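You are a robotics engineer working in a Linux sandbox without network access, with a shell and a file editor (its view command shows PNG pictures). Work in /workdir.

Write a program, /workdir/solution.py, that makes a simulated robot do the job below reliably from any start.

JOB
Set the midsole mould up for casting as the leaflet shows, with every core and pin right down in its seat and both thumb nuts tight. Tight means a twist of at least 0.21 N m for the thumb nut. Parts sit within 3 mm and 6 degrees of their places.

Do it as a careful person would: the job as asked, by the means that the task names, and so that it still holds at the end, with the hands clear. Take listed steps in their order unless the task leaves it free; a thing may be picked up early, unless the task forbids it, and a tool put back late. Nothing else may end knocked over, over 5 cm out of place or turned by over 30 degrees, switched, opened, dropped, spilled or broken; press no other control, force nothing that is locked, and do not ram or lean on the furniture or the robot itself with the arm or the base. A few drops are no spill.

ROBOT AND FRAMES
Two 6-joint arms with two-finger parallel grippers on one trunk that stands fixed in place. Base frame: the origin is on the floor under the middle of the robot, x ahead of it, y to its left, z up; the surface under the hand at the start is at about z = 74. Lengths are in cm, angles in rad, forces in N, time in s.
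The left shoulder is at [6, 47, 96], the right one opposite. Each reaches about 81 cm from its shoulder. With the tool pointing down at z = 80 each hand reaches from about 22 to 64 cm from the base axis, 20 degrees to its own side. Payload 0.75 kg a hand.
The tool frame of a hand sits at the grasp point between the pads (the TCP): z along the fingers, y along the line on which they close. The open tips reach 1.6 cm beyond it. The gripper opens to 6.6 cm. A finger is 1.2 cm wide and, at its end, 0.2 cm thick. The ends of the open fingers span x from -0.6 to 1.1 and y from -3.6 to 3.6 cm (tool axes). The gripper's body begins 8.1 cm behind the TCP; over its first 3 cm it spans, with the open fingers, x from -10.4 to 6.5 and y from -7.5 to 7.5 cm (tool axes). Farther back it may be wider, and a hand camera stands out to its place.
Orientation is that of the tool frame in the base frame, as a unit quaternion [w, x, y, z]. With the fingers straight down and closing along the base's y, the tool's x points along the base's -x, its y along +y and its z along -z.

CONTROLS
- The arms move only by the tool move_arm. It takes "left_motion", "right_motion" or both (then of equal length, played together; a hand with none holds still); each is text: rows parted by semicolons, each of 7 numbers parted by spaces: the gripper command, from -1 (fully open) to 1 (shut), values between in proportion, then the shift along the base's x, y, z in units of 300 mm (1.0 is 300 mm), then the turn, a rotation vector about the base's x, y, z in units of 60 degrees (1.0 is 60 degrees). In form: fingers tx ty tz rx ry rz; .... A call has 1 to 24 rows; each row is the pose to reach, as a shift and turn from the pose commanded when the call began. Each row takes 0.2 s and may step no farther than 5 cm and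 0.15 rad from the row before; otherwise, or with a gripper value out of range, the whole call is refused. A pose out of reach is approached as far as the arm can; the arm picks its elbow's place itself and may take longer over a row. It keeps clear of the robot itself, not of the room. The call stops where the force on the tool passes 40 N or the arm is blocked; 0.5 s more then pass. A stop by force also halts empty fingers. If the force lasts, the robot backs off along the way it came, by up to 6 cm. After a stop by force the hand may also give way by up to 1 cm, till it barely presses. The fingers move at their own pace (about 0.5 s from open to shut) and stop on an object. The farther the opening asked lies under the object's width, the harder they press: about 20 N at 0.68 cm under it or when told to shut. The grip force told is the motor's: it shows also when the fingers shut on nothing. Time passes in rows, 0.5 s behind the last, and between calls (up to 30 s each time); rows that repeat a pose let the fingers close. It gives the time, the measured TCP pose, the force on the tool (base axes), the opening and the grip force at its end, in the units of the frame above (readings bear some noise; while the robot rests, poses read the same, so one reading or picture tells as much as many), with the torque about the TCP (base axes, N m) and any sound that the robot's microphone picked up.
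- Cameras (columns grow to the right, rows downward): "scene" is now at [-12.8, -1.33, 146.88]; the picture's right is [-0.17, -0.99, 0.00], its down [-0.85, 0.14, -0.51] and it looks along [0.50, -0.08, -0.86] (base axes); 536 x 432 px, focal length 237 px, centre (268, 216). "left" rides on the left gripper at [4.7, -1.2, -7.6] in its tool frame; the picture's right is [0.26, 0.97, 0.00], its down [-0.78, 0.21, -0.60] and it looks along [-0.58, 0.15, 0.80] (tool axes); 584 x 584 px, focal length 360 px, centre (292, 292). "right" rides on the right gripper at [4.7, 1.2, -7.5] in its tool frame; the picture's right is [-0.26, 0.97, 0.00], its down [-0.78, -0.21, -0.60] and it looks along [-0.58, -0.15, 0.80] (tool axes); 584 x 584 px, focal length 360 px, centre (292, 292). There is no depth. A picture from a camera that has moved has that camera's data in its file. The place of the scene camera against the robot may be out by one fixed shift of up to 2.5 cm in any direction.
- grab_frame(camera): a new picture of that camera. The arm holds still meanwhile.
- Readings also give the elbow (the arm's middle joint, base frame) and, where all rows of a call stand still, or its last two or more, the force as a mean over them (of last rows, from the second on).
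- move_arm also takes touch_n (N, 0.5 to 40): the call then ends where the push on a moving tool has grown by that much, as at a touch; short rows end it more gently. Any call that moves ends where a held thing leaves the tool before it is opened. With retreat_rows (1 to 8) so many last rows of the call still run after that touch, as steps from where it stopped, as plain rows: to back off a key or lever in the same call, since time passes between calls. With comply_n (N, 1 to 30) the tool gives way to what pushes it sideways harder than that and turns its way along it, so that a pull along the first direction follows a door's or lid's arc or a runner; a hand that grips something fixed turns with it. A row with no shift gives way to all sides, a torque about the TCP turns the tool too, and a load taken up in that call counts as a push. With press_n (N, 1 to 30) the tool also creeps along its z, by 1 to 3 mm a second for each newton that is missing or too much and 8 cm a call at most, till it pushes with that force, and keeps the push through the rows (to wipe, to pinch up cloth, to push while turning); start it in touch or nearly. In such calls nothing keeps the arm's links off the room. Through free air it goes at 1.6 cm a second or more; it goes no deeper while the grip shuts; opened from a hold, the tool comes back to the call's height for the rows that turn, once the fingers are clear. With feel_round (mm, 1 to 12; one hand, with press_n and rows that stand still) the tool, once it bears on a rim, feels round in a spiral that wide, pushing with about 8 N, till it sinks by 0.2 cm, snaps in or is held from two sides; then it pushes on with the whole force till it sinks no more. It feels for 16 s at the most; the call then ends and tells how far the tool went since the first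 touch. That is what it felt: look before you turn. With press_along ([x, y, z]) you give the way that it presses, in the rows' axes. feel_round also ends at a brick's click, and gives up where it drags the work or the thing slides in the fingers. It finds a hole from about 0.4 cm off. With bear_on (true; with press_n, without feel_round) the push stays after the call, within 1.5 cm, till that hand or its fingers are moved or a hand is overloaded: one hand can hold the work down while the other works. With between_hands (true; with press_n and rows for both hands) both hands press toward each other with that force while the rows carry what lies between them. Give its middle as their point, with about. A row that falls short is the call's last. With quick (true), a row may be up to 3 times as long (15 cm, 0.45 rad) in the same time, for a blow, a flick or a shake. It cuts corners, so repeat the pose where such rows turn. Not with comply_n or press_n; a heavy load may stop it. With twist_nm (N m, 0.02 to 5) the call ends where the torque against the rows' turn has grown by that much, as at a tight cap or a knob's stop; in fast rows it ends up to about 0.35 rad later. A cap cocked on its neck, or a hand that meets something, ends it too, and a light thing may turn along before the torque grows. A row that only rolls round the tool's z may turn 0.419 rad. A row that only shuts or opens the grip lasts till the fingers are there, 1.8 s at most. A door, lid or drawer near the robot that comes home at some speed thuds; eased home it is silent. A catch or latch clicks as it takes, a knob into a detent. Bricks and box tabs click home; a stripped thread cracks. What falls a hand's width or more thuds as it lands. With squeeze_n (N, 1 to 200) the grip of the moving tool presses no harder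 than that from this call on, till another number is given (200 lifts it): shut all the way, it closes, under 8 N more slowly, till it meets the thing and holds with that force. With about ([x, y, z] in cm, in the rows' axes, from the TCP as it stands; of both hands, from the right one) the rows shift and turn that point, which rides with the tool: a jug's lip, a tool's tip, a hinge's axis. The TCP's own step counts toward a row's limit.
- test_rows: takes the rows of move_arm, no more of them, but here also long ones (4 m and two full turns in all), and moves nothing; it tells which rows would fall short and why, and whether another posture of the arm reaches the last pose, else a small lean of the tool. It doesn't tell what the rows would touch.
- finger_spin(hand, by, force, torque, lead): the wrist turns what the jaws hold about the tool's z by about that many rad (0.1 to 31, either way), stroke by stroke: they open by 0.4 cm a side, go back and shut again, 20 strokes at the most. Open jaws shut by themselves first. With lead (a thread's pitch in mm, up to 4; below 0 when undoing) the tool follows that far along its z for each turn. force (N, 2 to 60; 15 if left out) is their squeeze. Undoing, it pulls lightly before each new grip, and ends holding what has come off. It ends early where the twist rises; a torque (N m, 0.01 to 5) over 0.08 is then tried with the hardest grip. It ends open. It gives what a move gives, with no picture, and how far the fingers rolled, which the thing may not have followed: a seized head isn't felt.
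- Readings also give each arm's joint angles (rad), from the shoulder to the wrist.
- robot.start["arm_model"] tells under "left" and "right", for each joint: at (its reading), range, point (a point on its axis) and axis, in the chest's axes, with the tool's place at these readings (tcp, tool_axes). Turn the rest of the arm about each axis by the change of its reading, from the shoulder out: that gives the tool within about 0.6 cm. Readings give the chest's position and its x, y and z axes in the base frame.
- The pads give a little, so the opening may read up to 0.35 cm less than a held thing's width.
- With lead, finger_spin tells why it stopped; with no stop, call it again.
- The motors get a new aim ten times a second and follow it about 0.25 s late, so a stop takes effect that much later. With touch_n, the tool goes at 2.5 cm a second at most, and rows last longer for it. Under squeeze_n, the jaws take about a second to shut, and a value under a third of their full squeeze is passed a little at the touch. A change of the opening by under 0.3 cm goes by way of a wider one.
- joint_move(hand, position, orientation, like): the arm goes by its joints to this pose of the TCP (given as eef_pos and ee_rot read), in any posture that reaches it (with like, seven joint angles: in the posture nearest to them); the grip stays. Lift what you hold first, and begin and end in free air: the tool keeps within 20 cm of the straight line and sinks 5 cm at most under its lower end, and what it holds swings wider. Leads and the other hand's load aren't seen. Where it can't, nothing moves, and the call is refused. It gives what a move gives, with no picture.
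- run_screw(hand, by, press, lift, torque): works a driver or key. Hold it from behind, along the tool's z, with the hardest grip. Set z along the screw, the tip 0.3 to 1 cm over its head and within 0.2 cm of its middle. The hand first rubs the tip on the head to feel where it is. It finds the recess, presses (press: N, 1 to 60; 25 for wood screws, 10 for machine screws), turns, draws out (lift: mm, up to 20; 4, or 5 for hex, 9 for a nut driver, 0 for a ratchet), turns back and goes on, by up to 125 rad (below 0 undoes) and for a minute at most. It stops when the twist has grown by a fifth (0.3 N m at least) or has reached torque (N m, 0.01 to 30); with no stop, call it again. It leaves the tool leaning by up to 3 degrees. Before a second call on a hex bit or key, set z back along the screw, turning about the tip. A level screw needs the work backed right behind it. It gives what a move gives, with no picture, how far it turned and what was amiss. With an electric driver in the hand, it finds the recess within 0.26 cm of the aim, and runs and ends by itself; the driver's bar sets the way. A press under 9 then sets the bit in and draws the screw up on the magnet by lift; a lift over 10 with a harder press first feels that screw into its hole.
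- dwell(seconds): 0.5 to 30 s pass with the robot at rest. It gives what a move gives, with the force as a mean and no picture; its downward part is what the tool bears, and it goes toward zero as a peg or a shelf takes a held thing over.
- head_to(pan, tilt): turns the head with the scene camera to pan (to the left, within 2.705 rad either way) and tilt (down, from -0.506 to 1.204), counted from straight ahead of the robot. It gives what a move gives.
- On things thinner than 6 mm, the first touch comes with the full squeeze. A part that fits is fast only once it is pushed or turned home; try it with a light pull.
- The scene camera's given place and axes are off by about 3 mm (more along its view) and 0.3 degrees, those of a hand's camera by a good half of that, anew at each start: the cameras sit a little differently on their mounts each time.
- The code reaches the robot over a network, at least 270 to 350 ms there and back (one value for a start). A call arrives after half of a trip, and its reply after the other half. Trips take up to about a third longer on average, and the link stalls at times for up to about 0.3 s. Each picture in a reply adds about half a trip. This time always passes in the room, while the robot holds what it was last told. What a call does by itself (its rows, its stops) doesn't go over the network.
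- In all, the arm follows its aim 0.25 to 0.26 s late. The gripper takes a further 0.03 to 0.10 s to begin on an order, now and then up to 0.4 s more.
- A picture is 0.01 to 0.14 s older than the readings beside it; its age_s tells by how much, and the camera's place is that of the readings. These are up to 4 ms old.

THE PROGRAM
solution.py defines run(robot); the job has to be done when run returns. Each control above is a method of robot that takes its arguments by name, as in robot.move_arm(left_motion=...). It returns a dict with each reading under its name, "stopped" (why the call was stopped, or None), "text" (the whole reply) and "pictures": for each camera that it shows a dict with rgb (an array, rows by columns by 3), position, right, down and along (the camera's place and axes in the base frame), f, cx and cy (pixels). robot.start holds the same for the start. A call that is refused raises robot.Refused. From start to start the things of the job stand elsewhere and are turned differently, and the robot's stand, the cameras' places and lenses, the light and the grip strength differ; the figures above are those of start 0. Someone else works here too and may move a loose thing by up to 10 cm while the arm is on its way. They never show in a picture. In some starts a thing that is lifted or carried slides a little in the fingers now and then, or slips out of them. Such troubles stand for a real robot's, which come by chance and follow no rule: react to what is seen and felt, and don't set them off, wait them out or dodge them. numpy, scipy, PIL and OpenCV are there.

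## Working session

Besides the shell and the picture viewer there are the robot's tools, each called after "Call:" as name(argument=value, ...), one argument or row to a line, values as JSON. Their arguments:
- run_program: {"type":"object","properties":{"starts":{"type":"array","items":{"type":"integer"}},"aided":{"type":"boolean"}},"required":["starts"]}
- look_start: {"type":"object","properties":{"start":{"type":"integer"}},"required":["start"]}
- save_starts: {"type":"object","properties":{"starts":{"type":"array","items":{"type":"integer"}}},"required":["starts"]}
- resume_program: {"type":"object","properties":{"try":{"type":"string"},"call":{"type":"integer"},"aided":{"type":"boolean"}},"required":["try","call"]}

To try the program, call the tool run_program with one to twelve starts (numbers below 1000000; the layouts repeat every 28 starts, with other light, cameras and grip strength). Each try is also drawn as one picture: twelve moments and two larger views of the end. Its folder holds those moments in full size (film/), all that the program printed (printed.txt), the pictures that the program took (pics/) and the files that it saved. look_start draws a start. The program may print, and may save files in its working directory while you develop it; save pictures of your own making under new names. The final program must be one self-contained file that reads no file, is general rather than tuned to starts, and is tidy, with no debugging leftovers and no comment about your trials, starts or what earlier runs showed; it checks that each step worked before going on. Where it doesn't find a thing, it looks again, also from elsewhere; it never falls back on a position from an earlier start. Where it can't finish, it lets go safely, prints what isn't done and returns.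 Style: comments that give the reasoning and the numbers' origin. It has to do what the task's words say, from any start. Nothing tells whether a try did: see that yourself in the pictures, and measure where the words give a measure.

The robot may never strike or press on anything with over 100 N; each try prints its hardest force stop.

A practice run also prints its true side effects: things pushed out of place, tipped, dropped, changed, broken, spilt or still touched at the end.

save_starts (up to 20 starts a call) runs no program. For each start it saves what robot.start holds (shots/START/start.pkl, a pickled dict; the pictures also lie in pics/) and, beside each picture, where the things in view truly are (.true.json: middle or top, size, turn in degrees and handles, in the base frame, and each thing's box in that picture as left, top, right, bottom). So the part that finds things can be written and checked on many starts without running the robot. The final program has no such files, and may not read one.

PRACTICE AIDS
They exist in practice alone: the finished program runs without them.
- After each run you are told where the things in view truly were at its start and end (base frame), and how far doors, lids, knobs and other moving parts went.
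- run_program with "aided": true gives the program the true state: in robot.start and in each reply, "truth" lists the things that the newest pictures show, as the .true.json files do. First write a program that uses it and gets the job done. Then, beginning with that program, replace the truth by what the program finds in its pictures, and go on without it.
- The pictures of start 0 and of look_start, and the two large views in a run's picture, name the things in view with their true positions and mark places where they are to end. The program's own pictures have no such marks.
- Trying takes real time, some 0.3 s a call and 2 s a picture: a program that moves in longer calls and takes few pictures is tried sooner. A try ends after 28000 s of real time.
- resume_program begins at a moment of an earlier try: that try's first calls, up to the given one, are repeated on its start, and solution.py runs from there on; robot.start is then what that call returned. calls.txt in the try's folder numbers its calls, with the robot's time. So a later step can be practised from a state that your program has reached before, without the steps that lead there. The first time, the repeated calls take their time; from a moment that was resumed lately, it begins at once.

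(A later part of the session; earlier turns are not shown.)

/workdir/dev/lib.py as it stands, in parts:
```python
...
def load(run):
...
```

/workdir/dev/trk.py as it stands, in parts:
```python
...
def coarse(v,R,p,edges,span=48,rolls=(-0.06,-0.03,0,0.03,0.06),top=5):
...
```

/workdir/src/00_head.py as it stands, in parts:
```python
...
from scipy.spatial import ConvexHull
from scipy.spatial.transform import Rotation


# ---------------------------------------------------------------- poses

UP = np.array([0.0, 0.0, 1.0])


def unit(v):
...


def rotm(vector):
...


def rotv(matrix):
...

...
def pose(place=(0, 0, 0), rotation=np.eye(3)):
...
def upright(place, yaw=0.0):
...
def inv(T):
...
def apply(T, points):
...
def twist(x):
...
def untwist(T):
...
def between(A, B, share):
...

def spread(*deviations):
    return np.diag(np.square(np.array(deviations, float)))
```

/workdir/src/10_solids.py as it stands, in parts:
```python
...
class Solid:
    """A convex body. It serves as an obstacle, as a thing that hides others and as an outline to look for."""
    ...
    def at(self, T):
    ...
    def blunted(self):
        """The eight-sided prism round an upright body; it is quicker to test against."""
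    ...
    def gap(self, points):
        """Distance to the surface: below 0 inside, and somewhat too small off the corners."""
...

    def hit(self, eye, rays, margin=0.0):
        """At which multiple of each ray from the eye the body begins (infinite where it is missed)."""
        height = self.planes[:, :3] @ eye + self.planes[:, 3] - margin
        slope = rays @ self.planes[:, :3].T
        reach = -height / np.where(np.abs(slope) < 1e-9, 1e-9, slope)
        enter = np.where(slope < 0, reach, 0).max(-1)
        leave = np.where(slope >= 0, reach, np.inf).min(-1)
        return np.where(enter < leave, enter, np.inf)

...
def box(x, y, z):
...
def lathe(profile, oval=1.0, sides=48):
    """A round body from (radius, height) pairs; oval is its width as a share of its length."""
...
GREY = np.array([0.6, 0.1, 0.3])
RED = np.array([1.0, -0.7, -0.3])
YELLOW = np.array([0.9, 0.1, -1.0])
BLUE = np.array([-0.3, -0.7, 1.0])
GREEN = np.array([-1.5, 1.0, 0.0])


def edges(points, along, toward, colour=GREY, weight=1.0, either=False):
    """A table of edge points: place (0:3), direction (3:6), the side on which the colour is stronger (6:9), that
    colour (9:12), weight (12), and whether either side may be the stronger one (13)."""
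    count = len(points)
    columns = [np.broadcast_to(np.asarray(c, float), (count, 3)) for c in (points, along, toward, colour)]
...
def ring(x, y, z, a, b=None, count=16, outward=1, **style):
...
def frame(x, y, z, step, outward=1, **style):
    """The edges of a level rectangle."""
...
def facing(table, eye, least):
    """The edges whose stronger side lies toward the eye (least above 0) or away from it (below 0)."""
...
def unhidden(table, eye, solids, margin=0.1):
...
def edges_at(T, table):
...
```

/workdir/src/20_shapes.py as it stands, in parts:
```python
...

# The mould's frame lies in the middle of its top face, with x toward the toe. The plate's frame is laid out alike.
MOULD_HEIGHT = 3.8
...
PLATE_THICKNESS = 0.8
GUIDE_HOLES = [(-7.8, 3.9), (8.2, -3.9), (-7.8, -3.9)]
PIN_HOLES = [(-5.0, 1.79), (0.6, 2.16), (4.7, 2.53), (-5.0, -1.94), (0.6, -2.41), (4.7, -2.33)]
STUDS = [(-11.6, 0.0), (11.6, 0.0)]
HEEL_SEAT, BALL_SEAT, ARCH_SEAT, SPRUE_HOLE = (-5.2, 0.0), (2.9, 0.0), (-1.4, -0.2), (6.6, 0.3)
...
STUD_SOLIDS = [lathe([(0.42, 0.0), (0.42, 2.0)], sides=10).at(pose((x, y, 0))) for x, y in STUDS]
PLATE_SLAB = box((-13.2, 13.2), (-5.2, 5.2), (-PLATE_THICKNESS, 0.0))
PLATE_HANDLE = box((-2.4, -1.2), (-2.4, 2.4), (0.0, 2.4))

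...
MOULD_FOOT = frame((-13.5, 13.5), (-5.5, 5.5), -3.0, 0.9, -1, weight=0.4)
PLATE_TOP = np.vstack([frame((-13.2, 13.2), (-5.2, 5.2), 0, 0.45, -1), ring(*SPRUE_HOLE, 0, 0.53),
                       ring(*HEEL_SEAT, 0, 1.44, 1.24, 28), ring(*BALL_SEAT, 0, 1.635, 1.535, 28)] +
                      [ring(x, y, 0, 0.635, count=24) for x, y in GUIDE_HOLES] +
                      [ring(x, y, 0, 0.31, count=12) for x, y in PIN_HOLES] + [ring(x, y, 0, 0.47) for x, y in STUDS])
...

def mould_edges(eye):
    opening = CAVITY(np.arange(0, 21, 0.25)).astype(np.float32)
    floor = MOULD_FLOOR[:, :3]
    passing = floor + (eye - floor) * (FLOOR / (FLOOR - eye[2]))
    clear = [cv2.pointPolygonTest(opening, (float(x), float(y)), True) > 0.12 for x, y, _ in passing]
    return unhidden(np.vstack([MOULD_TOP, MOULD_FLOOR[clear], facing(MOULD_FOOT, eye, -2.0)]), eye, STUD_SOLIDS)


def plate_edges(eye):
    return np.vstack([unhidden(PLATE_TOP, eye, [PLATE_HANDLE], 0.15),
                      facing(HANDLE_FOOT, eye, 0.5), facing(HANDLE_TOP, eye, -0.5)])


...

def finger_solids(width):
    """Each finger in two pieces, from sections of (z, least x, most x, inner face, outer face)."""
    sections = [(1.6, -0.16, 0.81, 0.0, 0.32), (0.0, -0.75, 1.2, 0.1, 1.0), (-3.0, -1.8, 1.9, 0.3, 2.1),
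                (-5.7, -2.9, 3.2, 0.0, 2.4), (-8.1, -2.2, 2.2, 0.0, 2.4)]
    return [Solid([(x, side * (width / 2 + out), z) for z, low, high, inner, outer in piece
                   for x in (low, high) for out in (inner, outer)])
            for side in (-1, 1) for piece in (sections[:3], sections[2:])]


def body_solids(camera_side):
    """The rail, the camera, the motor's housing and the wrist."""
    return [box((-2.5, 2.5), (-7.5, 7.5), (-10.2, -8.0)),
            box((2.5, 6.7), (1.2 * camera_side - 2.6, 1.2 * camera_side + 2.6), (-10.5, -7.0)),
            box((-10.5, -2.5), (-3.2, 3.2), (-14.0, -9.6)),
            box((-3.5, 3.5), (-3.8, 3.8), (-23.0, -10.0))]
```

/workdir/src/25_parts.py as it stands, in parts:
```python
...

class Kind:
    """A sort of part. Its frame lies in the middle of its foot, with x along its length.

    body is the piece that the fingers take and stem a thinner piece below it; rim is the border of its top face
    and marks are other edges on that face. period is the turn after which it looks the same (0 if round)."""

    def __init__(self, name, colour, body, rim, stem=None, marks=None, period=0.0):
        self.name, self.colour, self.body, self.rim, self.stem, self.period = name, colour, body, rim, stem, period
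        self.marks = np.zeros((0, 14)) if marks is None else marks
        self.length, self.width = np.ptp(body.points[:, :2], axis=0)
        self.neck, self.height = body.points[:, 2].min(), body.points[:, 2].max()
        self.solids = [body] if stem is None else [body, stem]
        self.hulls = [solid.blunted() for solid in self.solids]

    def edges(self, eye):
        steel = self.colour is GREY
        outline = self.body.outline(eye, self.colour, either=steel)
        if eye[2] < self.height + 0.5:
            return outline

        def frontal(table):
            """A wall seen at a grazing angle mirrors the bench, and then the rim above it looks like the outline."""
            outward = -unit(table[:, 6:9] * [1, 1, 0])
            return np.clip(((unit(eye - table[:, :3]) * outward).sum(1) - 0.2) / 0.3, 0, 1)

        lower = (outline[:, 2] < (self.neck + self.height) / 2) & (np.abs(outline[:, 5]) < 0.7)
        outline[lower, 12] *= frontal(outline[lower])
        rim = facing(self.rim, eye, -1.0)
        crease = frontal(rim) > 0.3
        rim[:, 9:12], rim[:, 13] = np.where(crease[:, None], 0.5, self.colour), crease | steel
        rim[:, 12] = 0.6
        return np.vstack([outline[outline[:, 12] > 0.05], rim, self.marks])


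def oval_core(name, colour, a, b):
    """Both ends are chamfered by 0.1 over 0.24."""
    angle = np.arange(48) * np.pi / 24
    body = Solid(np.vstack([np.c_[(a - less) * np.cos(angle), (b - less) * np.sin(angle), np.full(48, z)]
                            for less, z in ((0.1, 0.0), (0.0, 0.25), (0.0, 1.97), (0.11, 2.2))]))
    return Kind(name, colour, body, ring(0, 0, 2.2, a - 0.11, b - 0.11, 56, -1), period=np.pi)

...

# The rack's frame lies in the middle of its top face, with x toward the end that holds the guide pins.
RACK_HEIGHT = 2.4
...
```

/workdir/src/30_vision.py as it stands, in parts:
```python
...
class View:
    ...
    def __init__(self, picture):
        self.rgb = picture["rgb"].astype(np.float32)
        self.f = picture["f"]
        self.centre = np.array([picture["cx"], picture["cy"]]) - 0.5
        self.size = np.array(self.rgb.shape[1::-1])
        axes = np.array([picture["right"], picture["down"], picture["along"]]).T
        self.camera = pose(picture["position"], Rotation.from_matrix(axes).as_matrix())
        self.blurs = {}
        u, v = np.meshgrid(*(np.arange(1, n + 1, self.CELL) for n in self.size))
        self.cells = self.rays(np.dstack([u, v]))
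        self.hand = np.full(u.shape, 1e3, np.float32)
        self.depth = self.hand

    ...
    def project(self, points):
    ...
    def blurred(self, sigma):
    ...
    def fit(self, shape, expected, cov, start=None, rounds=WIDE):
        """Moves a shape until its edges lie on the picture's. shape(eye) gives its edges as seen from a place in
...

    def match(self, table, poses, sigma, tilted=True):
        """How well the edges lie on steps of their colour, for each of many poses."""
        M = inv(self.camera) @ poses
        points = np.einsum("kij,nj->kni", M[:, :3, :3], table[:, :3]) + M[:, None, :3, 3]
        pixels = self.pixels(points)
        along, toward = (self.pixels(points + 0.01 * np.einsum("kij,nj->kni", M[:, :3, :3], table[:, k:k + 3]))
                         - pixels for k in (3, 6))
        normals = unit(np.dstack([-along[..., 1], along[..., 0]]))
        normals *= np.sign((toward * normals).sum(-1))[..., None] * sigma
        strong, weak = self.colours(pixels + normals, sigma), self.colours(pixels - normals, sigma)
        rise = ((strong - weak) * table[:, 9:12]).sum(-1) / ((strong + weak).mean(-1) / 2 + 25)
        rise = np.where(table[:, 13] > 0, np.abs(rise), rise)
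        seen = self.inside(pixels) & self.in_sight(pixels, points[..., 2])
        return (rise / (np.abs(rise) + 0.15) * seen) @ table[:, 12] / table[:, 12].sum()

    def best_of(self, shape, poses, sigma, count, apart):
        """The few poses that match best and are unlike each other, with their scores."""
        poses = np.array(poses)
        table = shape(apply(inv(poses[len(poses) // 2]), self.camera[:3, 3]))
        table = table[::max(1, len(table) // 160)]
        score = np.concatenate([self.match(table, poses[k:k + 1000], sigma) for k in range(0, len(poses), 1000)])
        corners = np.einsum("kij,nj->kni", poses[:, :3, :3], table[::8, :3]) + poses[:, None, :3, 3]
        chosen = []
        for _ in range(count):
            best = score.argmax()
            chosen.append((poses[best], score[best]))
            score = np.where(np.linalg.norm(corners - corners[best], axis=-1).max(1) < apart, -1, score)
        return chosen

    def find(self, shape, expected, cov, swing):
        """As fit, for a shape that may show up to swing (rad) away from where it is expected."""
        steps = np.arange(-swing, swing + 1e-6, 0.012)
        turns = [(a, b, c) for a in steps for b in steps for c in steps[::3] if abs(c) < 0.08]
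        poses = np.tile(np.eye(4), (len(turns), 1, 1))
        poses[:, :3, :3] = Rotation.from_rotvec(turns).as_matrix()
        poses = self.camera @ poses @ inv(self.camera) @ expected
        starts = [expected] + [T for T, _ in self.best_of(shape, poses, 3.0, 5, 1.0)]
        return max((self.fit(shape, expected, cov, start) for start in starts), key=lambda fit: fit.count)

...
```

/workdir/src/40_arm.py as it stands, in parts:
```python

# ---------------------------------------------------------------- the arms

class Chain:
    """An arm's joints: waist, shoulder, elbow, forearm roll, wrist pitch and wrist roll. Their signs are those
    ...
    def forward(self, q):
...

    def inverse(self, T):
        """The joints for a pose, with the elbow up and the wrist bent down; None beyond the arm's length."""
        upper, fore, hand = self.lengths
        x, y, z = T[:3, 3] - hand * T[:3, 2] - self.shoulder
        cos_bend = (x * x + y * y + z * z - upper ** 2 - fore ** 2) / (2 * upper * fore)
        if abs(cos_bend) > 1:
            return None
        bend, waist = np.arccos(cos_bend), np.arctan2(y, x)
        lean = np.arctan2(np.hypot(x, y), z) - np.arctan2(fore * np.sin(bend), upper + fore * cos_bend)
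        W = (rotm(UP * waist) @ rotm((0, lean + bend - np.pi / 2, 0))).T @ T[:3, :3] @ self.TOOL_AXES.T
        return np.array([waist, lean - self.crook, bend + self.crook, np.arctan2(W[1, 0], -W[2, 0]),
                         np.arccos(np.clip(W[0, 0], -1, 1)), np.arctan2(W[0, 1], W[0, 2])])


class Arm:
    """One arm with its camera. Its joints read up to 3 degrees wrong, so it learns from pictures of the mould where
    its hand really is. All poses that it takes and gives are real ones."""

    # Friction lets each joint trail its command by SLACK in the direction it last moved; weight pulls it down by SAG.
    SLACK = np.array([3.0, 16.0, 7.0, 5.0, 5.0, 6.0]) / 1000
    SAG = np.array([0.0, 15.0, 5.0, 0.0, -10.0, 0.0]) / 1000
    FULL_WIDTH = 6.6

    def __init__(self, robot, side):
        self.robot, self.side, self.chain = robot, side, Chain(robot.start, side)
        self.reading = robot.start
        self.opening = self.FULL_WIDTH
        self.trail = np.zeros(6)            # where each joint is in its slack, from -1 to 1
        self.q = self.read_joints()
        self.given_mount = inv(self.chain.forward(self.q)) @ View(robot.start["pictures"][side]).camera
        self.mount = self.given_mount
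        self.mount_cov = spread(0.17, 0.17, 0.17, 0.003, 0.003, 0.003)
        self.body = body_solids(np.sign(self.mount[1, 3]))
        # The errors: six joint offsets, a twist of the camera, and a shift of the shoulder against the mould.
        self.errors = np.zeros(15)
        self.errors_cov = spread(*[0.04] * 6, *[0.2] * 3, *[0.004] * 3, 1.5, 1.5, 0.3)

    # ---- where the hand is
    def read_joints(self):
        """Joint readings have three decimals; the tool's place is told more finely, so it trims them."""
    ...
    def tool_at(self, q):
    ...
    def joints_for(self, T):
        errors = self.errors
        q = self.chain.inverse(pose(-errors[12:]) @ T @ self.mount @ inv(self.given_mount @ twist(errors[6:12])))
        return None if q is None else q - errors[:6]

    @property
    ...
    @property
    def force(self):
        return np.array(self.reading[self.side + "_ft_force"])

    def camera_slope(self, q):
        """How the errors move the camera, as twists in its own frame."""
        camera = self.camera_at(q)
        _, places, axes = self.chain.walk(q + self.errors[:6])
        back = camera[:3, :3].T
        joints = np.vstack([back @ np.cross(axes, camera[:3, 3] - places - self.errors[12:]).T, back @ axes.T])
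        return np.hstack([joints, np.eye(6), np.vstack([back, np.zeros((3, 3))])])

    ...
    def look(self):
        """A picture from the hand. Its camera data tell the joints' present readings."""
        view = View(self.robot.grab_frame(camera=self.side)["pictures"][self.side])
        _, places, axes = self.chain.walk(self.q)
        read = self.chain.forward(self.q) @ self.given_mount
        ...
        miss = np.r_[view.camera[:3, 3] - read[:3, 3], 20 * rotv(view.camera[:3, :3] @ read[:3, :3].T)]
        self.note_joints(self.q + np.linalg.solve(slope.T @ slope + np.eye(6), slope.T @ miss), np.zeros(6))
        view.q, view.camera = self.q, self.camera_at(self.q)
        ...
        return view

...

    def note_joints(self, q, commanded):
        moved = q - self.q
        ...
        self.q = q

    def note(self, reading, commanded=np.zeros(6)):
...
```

View /workdir/view/a.png

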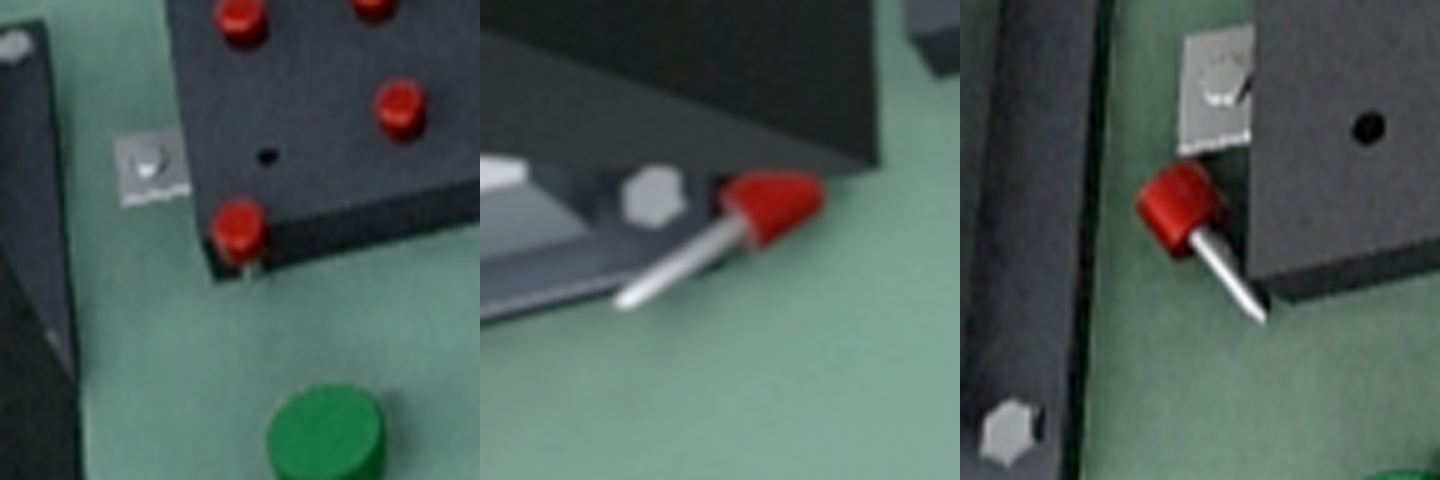

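```bash
cd /workdir; cp -r src /tmp/src_old; python3 - <<'E'
import re
def sub(f,old,new):
    s=open(f).read(); assert old in s,(f,old); open(f,'w').write(s.replace(old,new))
def cut(f,a,b,new):
    s=open(f).read(); i=s.index(a); j=s.index(b,i) if b else len(s); open(f,'w').write(s[:i]+new+s[j:])

sub('src/00_head.py','''from scipy.spatial.transform import Rotation

''','''from scipy.spatial.transform import Rotation


class Setback(Exception):
    """A step didn't go as planned. The job then looks again and tries anew."""

''')
sub('src/00_head.py','''def spread(*dev''','''def apart(A, B):
    return np.linalg.norm(A[:3, 3] - B[:3, 3])


def spread(*dev''')

f='src/10_solids.py'
sub(f,'''    def hit(self, eye''','''    def dots(self, step):
        """Points all over the surface."""
        low, high = self.points.min(0), self.points.max(0)
        grid = np.stack(np.meshgrid(*(np.linspace(a, b, int((b - a) / step) + 2) for a, b in zip(low, high))), -1)
        return np.vstack([self.points, grid[np.abs(self.gap(grid) + step / 4) < step / 3]])

    def hit(self, eye''')
sub(f,'''GREEN = np.array([-1.5, 1.0, 0.0])
''','''GREEN = np.array([-1.5, 1.0, 0.0])
MIXES = {"steel": GREY, "red": RED, "brass": YELLOW, "blue": BLUE, "green": GREEN}

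# The hues, as logarithms of red over green and of blue over green. These hardly change with the light.
HUES = {"bench": (-0.32, -0.2), "steel": (0.0, 0.0), "red": (1.6, -0.3), "brass": (0.25, -1.25), "blue": (-1.0, 0.75),
        "green": (-1.5, -0.7)}
''')

f='src/20_shapes.py'
sub(f,'''# The mould's frame lies in the middle of its top face, with x toward the toe. The plate's frame is laid out alike.''',
'''# The mould's frame lies in the middle of its top face, with x toward the toe. So does the plate's, once it is on.''')
sub(f,'''PLATE_SLAB = box((-13.2, 13.2), (-5.2, 5.2), (-PLATE_THICKNESS, 0.0))
PLATE_HANDLE = box((-2.4, -1.2), (-2.4, 2.4), (0.0, 2.4))''','''PLATE_SLAB = box((-13.2, 13.2), (-5.2, 5.2), (0.0, PLATE_THICKNESS))
PLATE_HANDLE = box((-2.5, -1.1), (-2.4, 2.4), (PLATE_THICKNESS, 3.2))''')
cut(f,'PLATE_TOP =','\n\ndef mould_edges','''PLATE_TOP = edges_at(pose(UP * PLATE_THICKNESS), np.vstack(
    [frame((-13.2, 13.2), (-5.2, 5.2), 0, 0.45, -1), ring(*SPRUE_HOLE, 0, 0.53),
     ring(*HEEL_SEAT, 0, 1.44, 1.24, 28), ring(*BALL_SEAT, 0, 1.635, 1.535, 28)] +
    [ring(x, y, 0, 0.635, count=24) for x, y in GUIDE_HOLES] + [ring(x, y, 0, 0.31, count=12) for x, y in PIN_HOLES] +
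    [ring(x, y, 0, 0.47) for x, y in STUDS]))
HANDLE_FOOT = frame((-2.4, -1.2), (-2.4, 2.4), PLATE_THICKNESS, 0.5, weight=0.5)
HANDLE_TOP = frame((-2.4, -1.2), (-2.4, 2.4), 3.2, 0.5, weight=0.5)

# The leaflet is an A3 board that leans back on a prop. Its frame lies in the middle of its lower edge, with y behind.
LEAFLET_WEDGE = Solid([(x, y, z) for x in (-21, 21) for y, z in ((0, 0), (13.5, 26.5), (19.3, 0))])
LEAFLET_EDGES = np.vstack([line((-21, 0, 0), (21, 0, 0), UP, 40),
                           line((-21, 13.5, 26.5), (21, 13.5, 26.5), -UP, 20, weight=0.5)] +
                          [line((x, 0, 0), (x, 13.5, 26.5), (-x, 0, 0), 20) for x in (-21, 21)])
''')
cut(f,'def finger_solids','def body_solids','''# Sections of a finger: z, least x, most x, and how far its inner and outer face lie beyond the opening.
FINGER = np.array([(1.6, -0.16, 0.81, 0.0, 0.32), (0.0, -0.75, 1.2, 0.1, 1.0), (-3.0, -1.8, 1.9, 0.3, 2.1),
                   (-5.7, -2.9, 3.2, 0.0, 2.4), (-8.1, -2.2, 2.2, 0.0, 2.4)])
TIP = np.array([0.33, 0.0, 1.6])            # midway between the fingers' ends


def finger_corners(sections, width, side):
    return [(x, side * (width / 2 + out), z) for z, low, high, inner, outer in sections
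            for x in (low, (low + high) / 2, high) for out in (inner, outer)]


def finger_solids(width):
    return [Solid(finger_corners(piece, width, side)) for side in (-1, 1) for piece in (FINGER[:3], FINGER[2:])]


def finger_dots(width):
    sections = np.vstack([np.linspace(a, b, 5)[:-1] for a, b in zip(FINGER, FINGER[1:])])
    return np.array(finger_corners(sections, width, -1) + finger_corners(sections, width, 1))


''')

f='src/25_parts.py'
cut(f,'class Kind:',"# The rack's frame",'''class Kind:
    """A sort of part. Its frame lies in the middle of its foot, with x along its length.

    body is the piece that the fingers take, at one of the heights in holds, and stem a piece below it. rim is the
    border of the top face and marks are other edges on that face. period is the turn after which the part looks the
    same (0 if round). rests names the ways in which it can lie on a level surface."""

    def __init__(self, name, hue, body, holds=(), rim=None, stem=None, marks=None, period=0.0, rests=("upright",)):
        self.name, self.hue, self.body, self.rim, self.stem, self.period = name, hue, body, rim, stem, period
        self.holds, self.colour = holds, MIXES[hue]
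        self.marks = np.zeros((0, 14)) if marks is None else marks
        self.length, self.width = np.ptp(body.points[:, :2], axis=0)
        self.neck, self.height = body.points[:, 2].min(), body.points[:, 2].max()
        self.solids = [body] if stem is None else [body, stem]
        self.hulls = [solid.blunted() for solid in self.solids]
        self.dots = np.vstack([hull.dots(1.2) for hull in self.hulls])
        ways = {"upright": np.eye(4), "lying": pose(UP * self.width / 2, rotm((np.pi / 2, 0, 0))),
                "upside down": pose(UP * self.height, rotm((np.pi, 0, 0)))}
        self.rests = [ways[way] for way in rests]
        self.turns = np.array([upright((0, 0, 0), yaw) for yaw in np.arange(0, 6.28, period or np.pi / 16)])

    def edges(self, eye):
        steel = self.hue == "steel"
        outline, stem = self.body.outline(eye, self.colour, either=steel), np.zeros((0, 14))
        if self.stem is not None:
            stem = self.stem.outline(eye, GREY, either=True) if self.hue == "red" else self.stem.outline(eye, self.colour)
            stem = stem[np.isinf(self.body.hit(eye, stem[:, :3] - eye, 0.05))]
            outline = outline[np.isinf(self.stem.hit(eye, outline[:, :3] - eye, 0.05))]
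        if eye[2] < self.height + 0.5:
            return np.vstack([outline, stem])

        def frontal(table):
            """A wall seen at a grazing angle mirrors the bench, and then the rim above it looks like the outline."""
            outward = -unit(table[:, 6:9] * [1, 1, 0])
            return np.clip(((unit(eye - table[:, :3]) * outward).sum(1) - 0.2) / 0.3, 0, 1)

        lower = (outline[:, 2] < (self.neck + self.height) / 2) & (np.abs(outline[:, 5]) < 0.7)
        outline[lower, 12] *= frontal(outline[lower])
        rim = facing(self.rim, eye, -1.0)
        crease = frontal(rim) > 0.3
        rim[:, 9:12], rim[:, 13] = np.where(crease[:, None], 0.5, self.colour), crease | steel
        rim[:, 12] = 0.6
        return np.vstack([outline[outline[:, 12] > 0.05], stem, rim, self.marks])


class Plate(Kind):
    def edges(self, eye):
        return np.vstack([unhidden(PLATE_TOP, eye, [PLATE_HANDLE], 0.1),
                          facing(HANDLE_FOOT, eye, 0.5), facing(HANDLE_TOP, eye, -0.5)])


def oval_core(name, hue, a, b):
    """Both ends are chamfered by 0.1 over 0.24."""
    angle = np.arange(48) * np.pi / 24
    body = Solid(np.vstack([np.c_[(a - less) * np.cos(angle), (b - less) * np.sin(angle), np.full(48, z)]
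                            for less, z in ((0.1, 0.0), (0.0, 0.25), (0.0, 1.97), (0.11, 2.2))]))
    return Kind(name, hue, body, (1.5, 1.1), ring(0, 0, 2.2, a - 0.11, b - 0.11, 56, -1), period=np.pi,
                rests=("upright", "lying"))


ARCH = Kind("arch core", "brass", box((-1.28, 1.28), (-0.68, 0.68), (0.02, 1.28)), (1.1,),
            frame((-1.25, 1.25), (-0.65, 0.65), 1.3, 0.15, -1), period=np.pi)
BALL = oval_core("ball core", "green", 1.49, 1.39)
HEEL = oval_core("heel core", "blue", 1.285, 1.09)
GUIDE = Kind("guide pin", "steel", lathe([(0.4, 0.0), (0.6, 0.38), (0.6, 4.02), (0.4, 4.4)], sides=32), (3.3, 2.6),
             ring(0, 0, 4.4, 0.4, None, 18, -1), rests=("lying", "upright"))
PLATE = Plate("cover plate", "steel", PLATE_HANDLE, (2.3,), stem=PLATE_SLAB, period=2 * np.pi)
NUT = Kind("thumb nut", "brass", lathe([(1.465, 0.5), (1.465, 1.5)]), (1.15, 0.85), ring(0, 0, 1.5, 1.465, None, 48, -1),
           lathe([(0.8, 0.0), (0.8, 0.5)], sides=16), ring(0, 0, 1.5, 0.42, count=24),
           rests=("upright", "upside down", "lying"))
PIN = Kind("core pin", "red", lathe([(0.63, 2.15), (0.63, 3.37), (0.52, 3.48)], sides=32), (3.0, 2.7),
           ring(0, 0, 3.48, 0.52, None, 20, -1), lathe([(0.08, 0.0), (0.25, 0.35), (0.25, 2.15)], sides=16),
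           rests=("lying", "upside down"))
BUSH = Kind("sprue bush", "brass", lathe([(1.1, 0.85), (1.1, 2.2)]), (1.75, 1.35), ring(0, 0, 2.2, 1.1, None, 40, -1),
            lathe([(0.5, 0.0), (0.5, 0.85)], sides=16), ring(0, 0, 2.2, 0.5, count=24),
            rests=("upright", "upside down", "lying"))
COLOURED = [ARCH, BALL, HEEL, NUT, PIN, BUSH]

# What a patch of colour stands for until it has been seen from near by.
LUMPS = {hue: Kind("something " + hue, hue, lathe([(1.3, 0.0), (1.3, 2.0)], sides=8)) for hue in MIXES}

''')
cut('src/20_shapes.py','def plate_edges','# ------','')

f='src/30_vision.py'
sub(f,'def match(self, table, poses, sigma, tilted=True):','def match(self, table, poses, sigma):')
sub(f,'def best_of(self, shape, poses, sigma, count, apart):','def best_of(self, shape, poses, sigma, count, unlike):')
sub(f,'''"""The few poses that match best and are unlike each other, with their scores."""''','''"""The few poses that match best and differ from each other by at least so many cm."""''')
sub(f,'chosen.append((poses[best], score[best]))','chosen.append(poses[best])')
sub(f,'.max(1) < apart, -1','.max(1) < unlike, -1')
cut(f,'    def find(self',None,'''    def best_fit(self, shape, expected, cov, starts, rounds=WIDE):
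        return max((self.fit(shape, expected, cov, start, rounds) for start in starts), key=lambda fit: fit.count)

    def find(self, shape, expected, cov, swing):
        """As fit, for a shape that may show up to swing (rad) away from where it is expected."""
        steps = np.arange(-swing, swing + 1e-6, 0.014)
        turns = [(a, b, c) for a in steps for b in steps for c in np.arange(-0.08, 0.09, 0.04)]
        poses = np.tile(np.eye(4), (len(turns), 1, 1))
        poses[:, :3, :3] = Rotation.from_rotvec(turns).as_matrix()
        poses = self.camera @ poses @ inv(self.camera) @ expected
        return self.best_fit(shape, expected, cov, [expected] + self.best_of(shape, poses, 3.5, 6, 1.0))

    # ---- colours

    def hue(self, name):
        """The pixels whose hue is nearest to the one named. Those that are nearly black have none."""
        if self.hues is None:
            light = np.log(self.blurred(0.9) + 6)
            ratios = light[..., None, ::2] - light[..., None, 1:2]
            self.hues = np.square(ratios - np.float32(list(HUES.values()))).sum(-1).argmin(-1)
            self.hues[light.max(-1) < np.log(32)] = -1
        return self.hues == list(HUES).index(name)

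    def patches(self, mask):
        """The middle and the area (px) of each connected piece of a mask."""
        _, _, stats, middles = cv2.connectedComponentsWithStats(mask.astype(np.uint8))
        return [(middle, area) for middle, area in zip(middles[1:], stats[1:, cv2.CC_STAT_AREA]) if area >= 4]

    def cover(self, solids):
        """The pixels that the solids take up."""
        mask = np.zeros(self.rgb.shape[:2], np.uint8)
        for solid in solids:
            points = apply(inv(self.camera), solid.points)
            if points[:, 2].min() > 0.5:
                cv2.fillConvexPoly(mask, cv2.convexHull((8 * self.pixels(points)).astype(np.int32)), 1, shift=3)
        return mask > 0

    # ---- the whole bench, from above

    GRID = np.dstack(np.meshgrid(np.arange(10, 95, 0.4), np.arange(-75, 75, 0.4)))

    def from_above(self, image, height):
        pixels = self.project(np.dstack([self.GRID, np.full(self.GRID.shape[:2], height)]))
        return cv2.remap(image, pixels.astype(np.float32), None, cv2.INTER_LINEAR, borderMode=cv2.BORDER_REPLICATE)

    def search(self, shape, level, height, count=12):
        """Likely poses of a shape whose frame lies at this height, from its edges at the given level in that frame.
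        They are laid over the view from above in all places and at all turns."""
        table = shape(np.array([0, 0, 1e3]))
        table = table[np.abs(table[:, 2] - level) < 0.01]
        light = np.log(self.from_above(self.blurred(0.8) @ np.float32(GREY), height + level) + 20)
        slopes = np.dstack(np.gradient(cv2.GaussianBlur(light, (0, 0), 1.0))[::-1])
        slopes /= np.linalg.norm(slopes, axis=-1, keepdims=True) + 0.04
        yaws, scores = np.arange(0, 2 * np.pi, np.pi / 45), []
        for yaw in yaws:
            turned, kernel = edges_at(upright((0, 0, 0), yaw), table), np.zeros((121, 121, 2), np.float32)
            x, y = (turned[:, :2] / 0.4 + 60.5).astype(int).T
            np.add.at(kernel, (y, x), unit(turned[:, 6:8]))
            scores.append(sum(cv2.filter2D(slopes[..., k], -1, kernel[..., k]) for k in (0, 1)))
        scores, poses = np.array(scores), []
        best, turn = scores.max(0), scores.argmax(0)
        for _ in range(count):
            cell = np.unravel_index(best.argmax(), best.shape)
            poses.append(upright((*self.GRID[cell], height), yaws[turn[cell]]))
            best[np.linalg.norm(self.GRID - self.GRID[cell], axis=-1) < 3] = -np.inf
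        return poses
''')
sub(f,'        self.blurs = {}\n','        self.blurs, self.hues = {}, None\n')

f='src/40_arm.py'
cut(f,'    def inverse(self','\n\nclass Arm','''    def inverse(self, T):
        """The joints for one pose or many, with the elbow up and the wrist bent down; NaN beyond the arm's length."""
        upper, fore, hand = self.lengths
        x, y, z = np.moveaxis(T[..., :3, 3] - hand * T[..., :3, 2] - self.shoulder, -1, 0)
        cos_bend = (x * x + y * y + z * z - upper ** 2 - fore ** 2) / (2 * upper * fore)
        bend, waist = np.arccos(np.where(np.abs(cos_bend) <= 1, cos_bend, np.nan)), np.arctan2(y, x)
        lean = np.arctan2(np.hypot(x, y), z) - np.arctan2(fore * np.sin(bend), upper + fore * cos_bend)
        c, s, level, down = np.cos(waist), np.sin(waist), np.sin(lean + bend), -np.cos(lean + bend)
        forearm = np.stack([c * level, s * level, -down, -s, c, 0 * c, c * down, s * down, level], -1)
        W = forearm.reshape(c.shape + (3, 3)) @ T[..., :3, :3] @ self.TOOL_AXES.T
        return np.stack([waist, lean - self.crook, bend + self.crook, np.arctan2(W[..., 1, 0], -W[..., 2, 0]),
                         np.arccos(np.clip(W[..., 0, 0], -1, 1)), np.arctan2(W[..., 0, 1], W[..., 0, 2])], -1)
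''')
sub(f,'''        q = self.chain.inverse(pose(-errors[12:]) @ T @ self.mount @ inv(self.given_mount @ twist(errors[6:12])))
        return None if q is None else q - errors[:6]
''','''        read = pose(-errors[12:]) @ T @ (self.mount @ inv(self.given_mount @ twist(errors[6:12])))
        return self.chain.inverse(read) - errors[:6]

    def strain(self, q):
        """How awkward postures are (infinite if they won't do). Near a straight elbow or wrist, small moves of the
        tool take large ones of the joints and come out coarse."""
        shoulder, elbow, roll, wrist, spin = np.moveaxis(q, -1, 0)[1:]
        fine = ((q > self.chain.low + 0.12) & (q < self.chain.high - 0.12)).all(-1)
        fine &= (elbow > 0.56) & (wrist > 0.25) & (shoulder < 1.25)
        strain = np.maximum(1.0 - elbow, 0) ** 2 / 0.1 + np.maximum(0.6 - wrist, 0) ** 2 / 0.1
        return np.where(fine, strain + 0.25 * roll ** 2 + 0.08 * spin ** 2, np.inf)
''')
sub(f,"        self.q = self.read_joints()\n","        self.excess = np.zeros(6)           # how far the command lies beyond that, when the hand bears on something\n        self.q = self.read_joints()\n")
sub(f,"1.5, 1.5, 0.3)\n","2.0, 2.0, 0.3)\n        self.calibrated = False\n")
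sub(f,"        self.body = body_solids(np.sign(self.mount[1, 3]))\n","        self.body = np.vstack([solid.dots(1.5) for solid in body_solids(np.sign(self.mount[1, 3]))])\n")
sub(f,'''    def force(self):
        return np.array(self.reading[self.side + "_ft_force"])
''','''    def force(self):
        return np.array(self.reading[self.side + "_ft_force"])

    @property
    def torque(self):
        return np.array(self.reading[self.side + "_ft_torque"])

    def bearing(self, point):
        return np.arctan2(point[1] - self.chain.shoulder[1], point[0] - self.chain.shoulder[0])
''')
sub(f,"self.note_joints(self.q + np.linalg.solve(slope.T @ slope + np.eye(6), slope.T @ miss), np.zeros(6))","self.note(self.q + np.linalg.solve(slope.T @ slope + np.eye(6), slope.T @ miss), np.zeros(6))")
cut(f,'    def note_joints',None,'''    def note(self, q, commanded):
        """Keeps track of the slack, from how far the joints were told to move and how far they did."""
        moved = q - self.q
        trail = np.clip(self.trail + (commanded - moved) / self.SLACK, -1, 1)
        self.trail = np.where((np.abs(moved) > 0.006) & (moved * commanded > 0), np.sign(moved), trail)
        self.q = q

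    def command(self):
        """The joints that the arm is being told to hold, as near as they can be known."""
        return self.q - self.SAG + self.trail * self.SLACK

    def send(self, changes, hold=1, bear=False, **options):
        """One call: rows that change the commanded joints by these amounts, and rows that hold the last. With bear,
        the hand is expected to be held back; the next call then first takes back what the joints didn't follow."""
        start = self.command()
        origin = previous = self.chain.forward(start + self.excess)
        rows = []
        for change in list(changes) + [changes[-1]] * hold:
            goal = self.chain.forward(start + change)
            step = untwist(inv(previous) @ goal)
            count = int(max(np.linalg.norm(step[:3]) / 4.8, np.linalg.norm(step[3:]) / 0.145)) + 1
            for T in (between(previous, goal, (k + 1) / count) for k in range(count)):
                rows.append(np.r_[1 - 2 * self.opening / self.FULL_WIDTH, (T[:3, 3] - origin[:3, 3]) / 30,
                                  rotv(T[:3, :3] @ origin[:3, :3].T) / (np.pi / 3)])
            previous = goal
        text = "; ".join(" ".join(f"{value:.6f}" for value in row) for row in rows)
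        self.reading = self.robot.move_arm(**{self.side + "_motion": text}, **options)
        self.note(self.read_joints(), changes[-1])
        self.excess = start + changes[-1] - self.command() if bear else np.zeros(6)
        if self.reading["stopped"]:
            # After a stop the robot takes the measured pose for its command.
            self.trail, self.excess = np.clip(self.SAG / self.SLACK, -1, 1), np.zeros(6)
        return self.reading["stopped"]

    def follow(self, path, hold=1, **options):
        """Goes through a list of joint values. Each joint's command leads by its slack, so that it starts on time."""
        path = np.vstack([self.q, path])
        if np.isnan(path).any():
            raise Setback("the way leads out of reach")
        trails = [self.trail]
        for lead in np.clip(np.diff(path, axis=0) / 0.002, -1, 1):
            trails.append(trails[-1] + np.abs(lead) * (np.sign(lead) - trails[-1]))
        commands = path + np.array(trails) * self.SLACK
        for k in range(1, len(path), 18):
            last = min(k + 18, len(path)) - 1
            stopped = self.send(commands[k:last + 1] - commands[k - 1], hold * (last == len(path) - 1), **options)
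            if stopped:
                return stopped
            if not options.get("bear"):
                self.trail = np.where(np.ptp(path[k - 1:last + 1], axis=0) > 0.006, trails[last], self.trail)
        return None

    def shift(self, point, *goals, step=0.5, **options):
        """Takes a point that rides with the tool straight to each goal in turn. The robot follows small turns only
        to about half a degree, so these rows don't turn; they are found by playing the joints' slack through."""
        start, q = self.command(), self.q
        origin, stops = self.chain.forward(start), [apply(self.tool, point), *goals]
        marks = np.vstack([np.linspace(a, b, min(int(np.linalg.norm(b - a) / step) + 1, 18 // len(goals)) + 1)[1:]
                           for a, b in zip(stops, goals)])
        offset, aim, changes = np.zeros(3), start, []
        for mark in marks:
            reached = q
            for _ in range(25):
                miss = mark - apply(self.tool_at(reached), point)
                further = self.chain.inverse(pose(offset + 0.8 * miss) @ origin)
                if np.linalg.norm(miss) < 0.01 or np.isnan(further).any():
                    break
                offset, aim = offset + 0.8 * miss, further
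                reached = np.clip(q, aim + self.SAG - self.SLACK, aim + self.SAG + self.SLACK)
            q = reached
            changes.append(aim - start)
        return self.send(changes, 2, **options)

    def settle(self, point, goal, tolerance, tries, leeway=0.15):
        """Corrects until the point is over the goal. The shoulder's friction allows less care in height."""
        for _ in range(tries):
            miss = goal - apply(self.tool, point)
            if np.linalg.norm(miss[:2]) < tolerance and abs(miss[2]) < leeway:
                break
            self.shift(point, goal - UP * np.clip(miss[2], -leeway / 2, leeway / 2))

    def line(self, start, end, step):
        """The joint values along a straight way."""
        x = untwist(inv(start) @ end)
        count = int(max(np.linalg.norm(x[:3]) / step, np.linalg.norm(x[3:]) / (0.04 * step))) + 1
        return self.joints_for(np.array([between(start, end, (k + 1) / count) for k in range(count)]))

    def arc(self, start, end, step):
        """The joint values along a way on which all joints turn evenly, with the hand kept from dipping."""
        ends = self.joints_for(np.array([start, end]))
        if np.isnan(ends).any():
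            return ends
        poses = [self.tool_at(q) for q in np.linspace(*ends, 9)]
        moves = np.array([untwist(inv(A) @ B) for A, B in zip(poses, poses[1:])])
        count = int(8 * max(np.linalg.norm(moves[:, :3], axis=1).max() / step,
                            np.linalg.norm(moves[:, 3:], axis=1).max() / (0.04 * step))) + 1
        # The first and last rows are shorter, so that what is carried isn't jerked.
        shares = np.r_[0.4, np.arange(1, count), count - 0.4, count] / count
        path = ends[0] + shares[:, None] * (ends[1] - ends[0])
        poses = np.array([self.tool_at(q) for q in path])
        poses[:, 2, 3] = start[2, 3] + shares * (end[2, 3] - start[2, 3])
        level = self.joints_for(poses)
        return np.where(np.isfinite(self.strain(level))[:, None], level, path)

    def slide(self, T, step=1.0):
        return self.follow(self.line(self.tool, T, step), 2)

    def grip(self, opening):
        self.opening = opening
        return self.send([np.zeros(6)], 2)
''')
E
python3 - <<'E'
exec(open('/workdir/dev/lib.py').read())
st=pickle.load(open('/workdir/shots/0/start.pkl','rb'))
for s in('left','right'):
    c=Chain(st,s); print(c.low,c.high,c.lengths,c.crook,c.shoulder)
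    q=np.array([0.3,0.5,1.2,0.4,0.9,-0.7]); print(c.inverse(c.forward(q)), c.inverse(np.array([c.forward(q)]*2)).shape)
print([(k.name,len(k.dots)) for k in COLOURED+[GUIDE,PLATE]], len(finger_dots(2)), sum(len(s.dots(1.5)) for s in body_solids(1)))
E
```

```text
[-3.054 -1.815  0.035 -3.054 -1.833 -3.054] [3.054 1.222 3.107 3.054 2.199 3.054] [30.584 30.002 19.973] 0.19601796086359458 [ 6.   47.   95.99]
[ 0.3  0.5  1.2  0.4  0.9 -0.7] (2, 6)
[-3.054 -1.815  0.035 -3.054 -1.833 -3.054] [3.054 1.222 3.107 3.054 2.199 3.054] [30.587 30.001 19.982] 0.19589372432492153 [  6.   -47.    95.99]
[ 0.3  0.5  1.2  0.4  0.9 -0.7] (2, 6)
[('arch core', 44), ('ball core', 60), ('heel core', 50), ('thumb nut', 98), ('core pin', 95), ('sprue bush', 79), ('guide pin', 26), ('cover plate', 560)] 192 638
```

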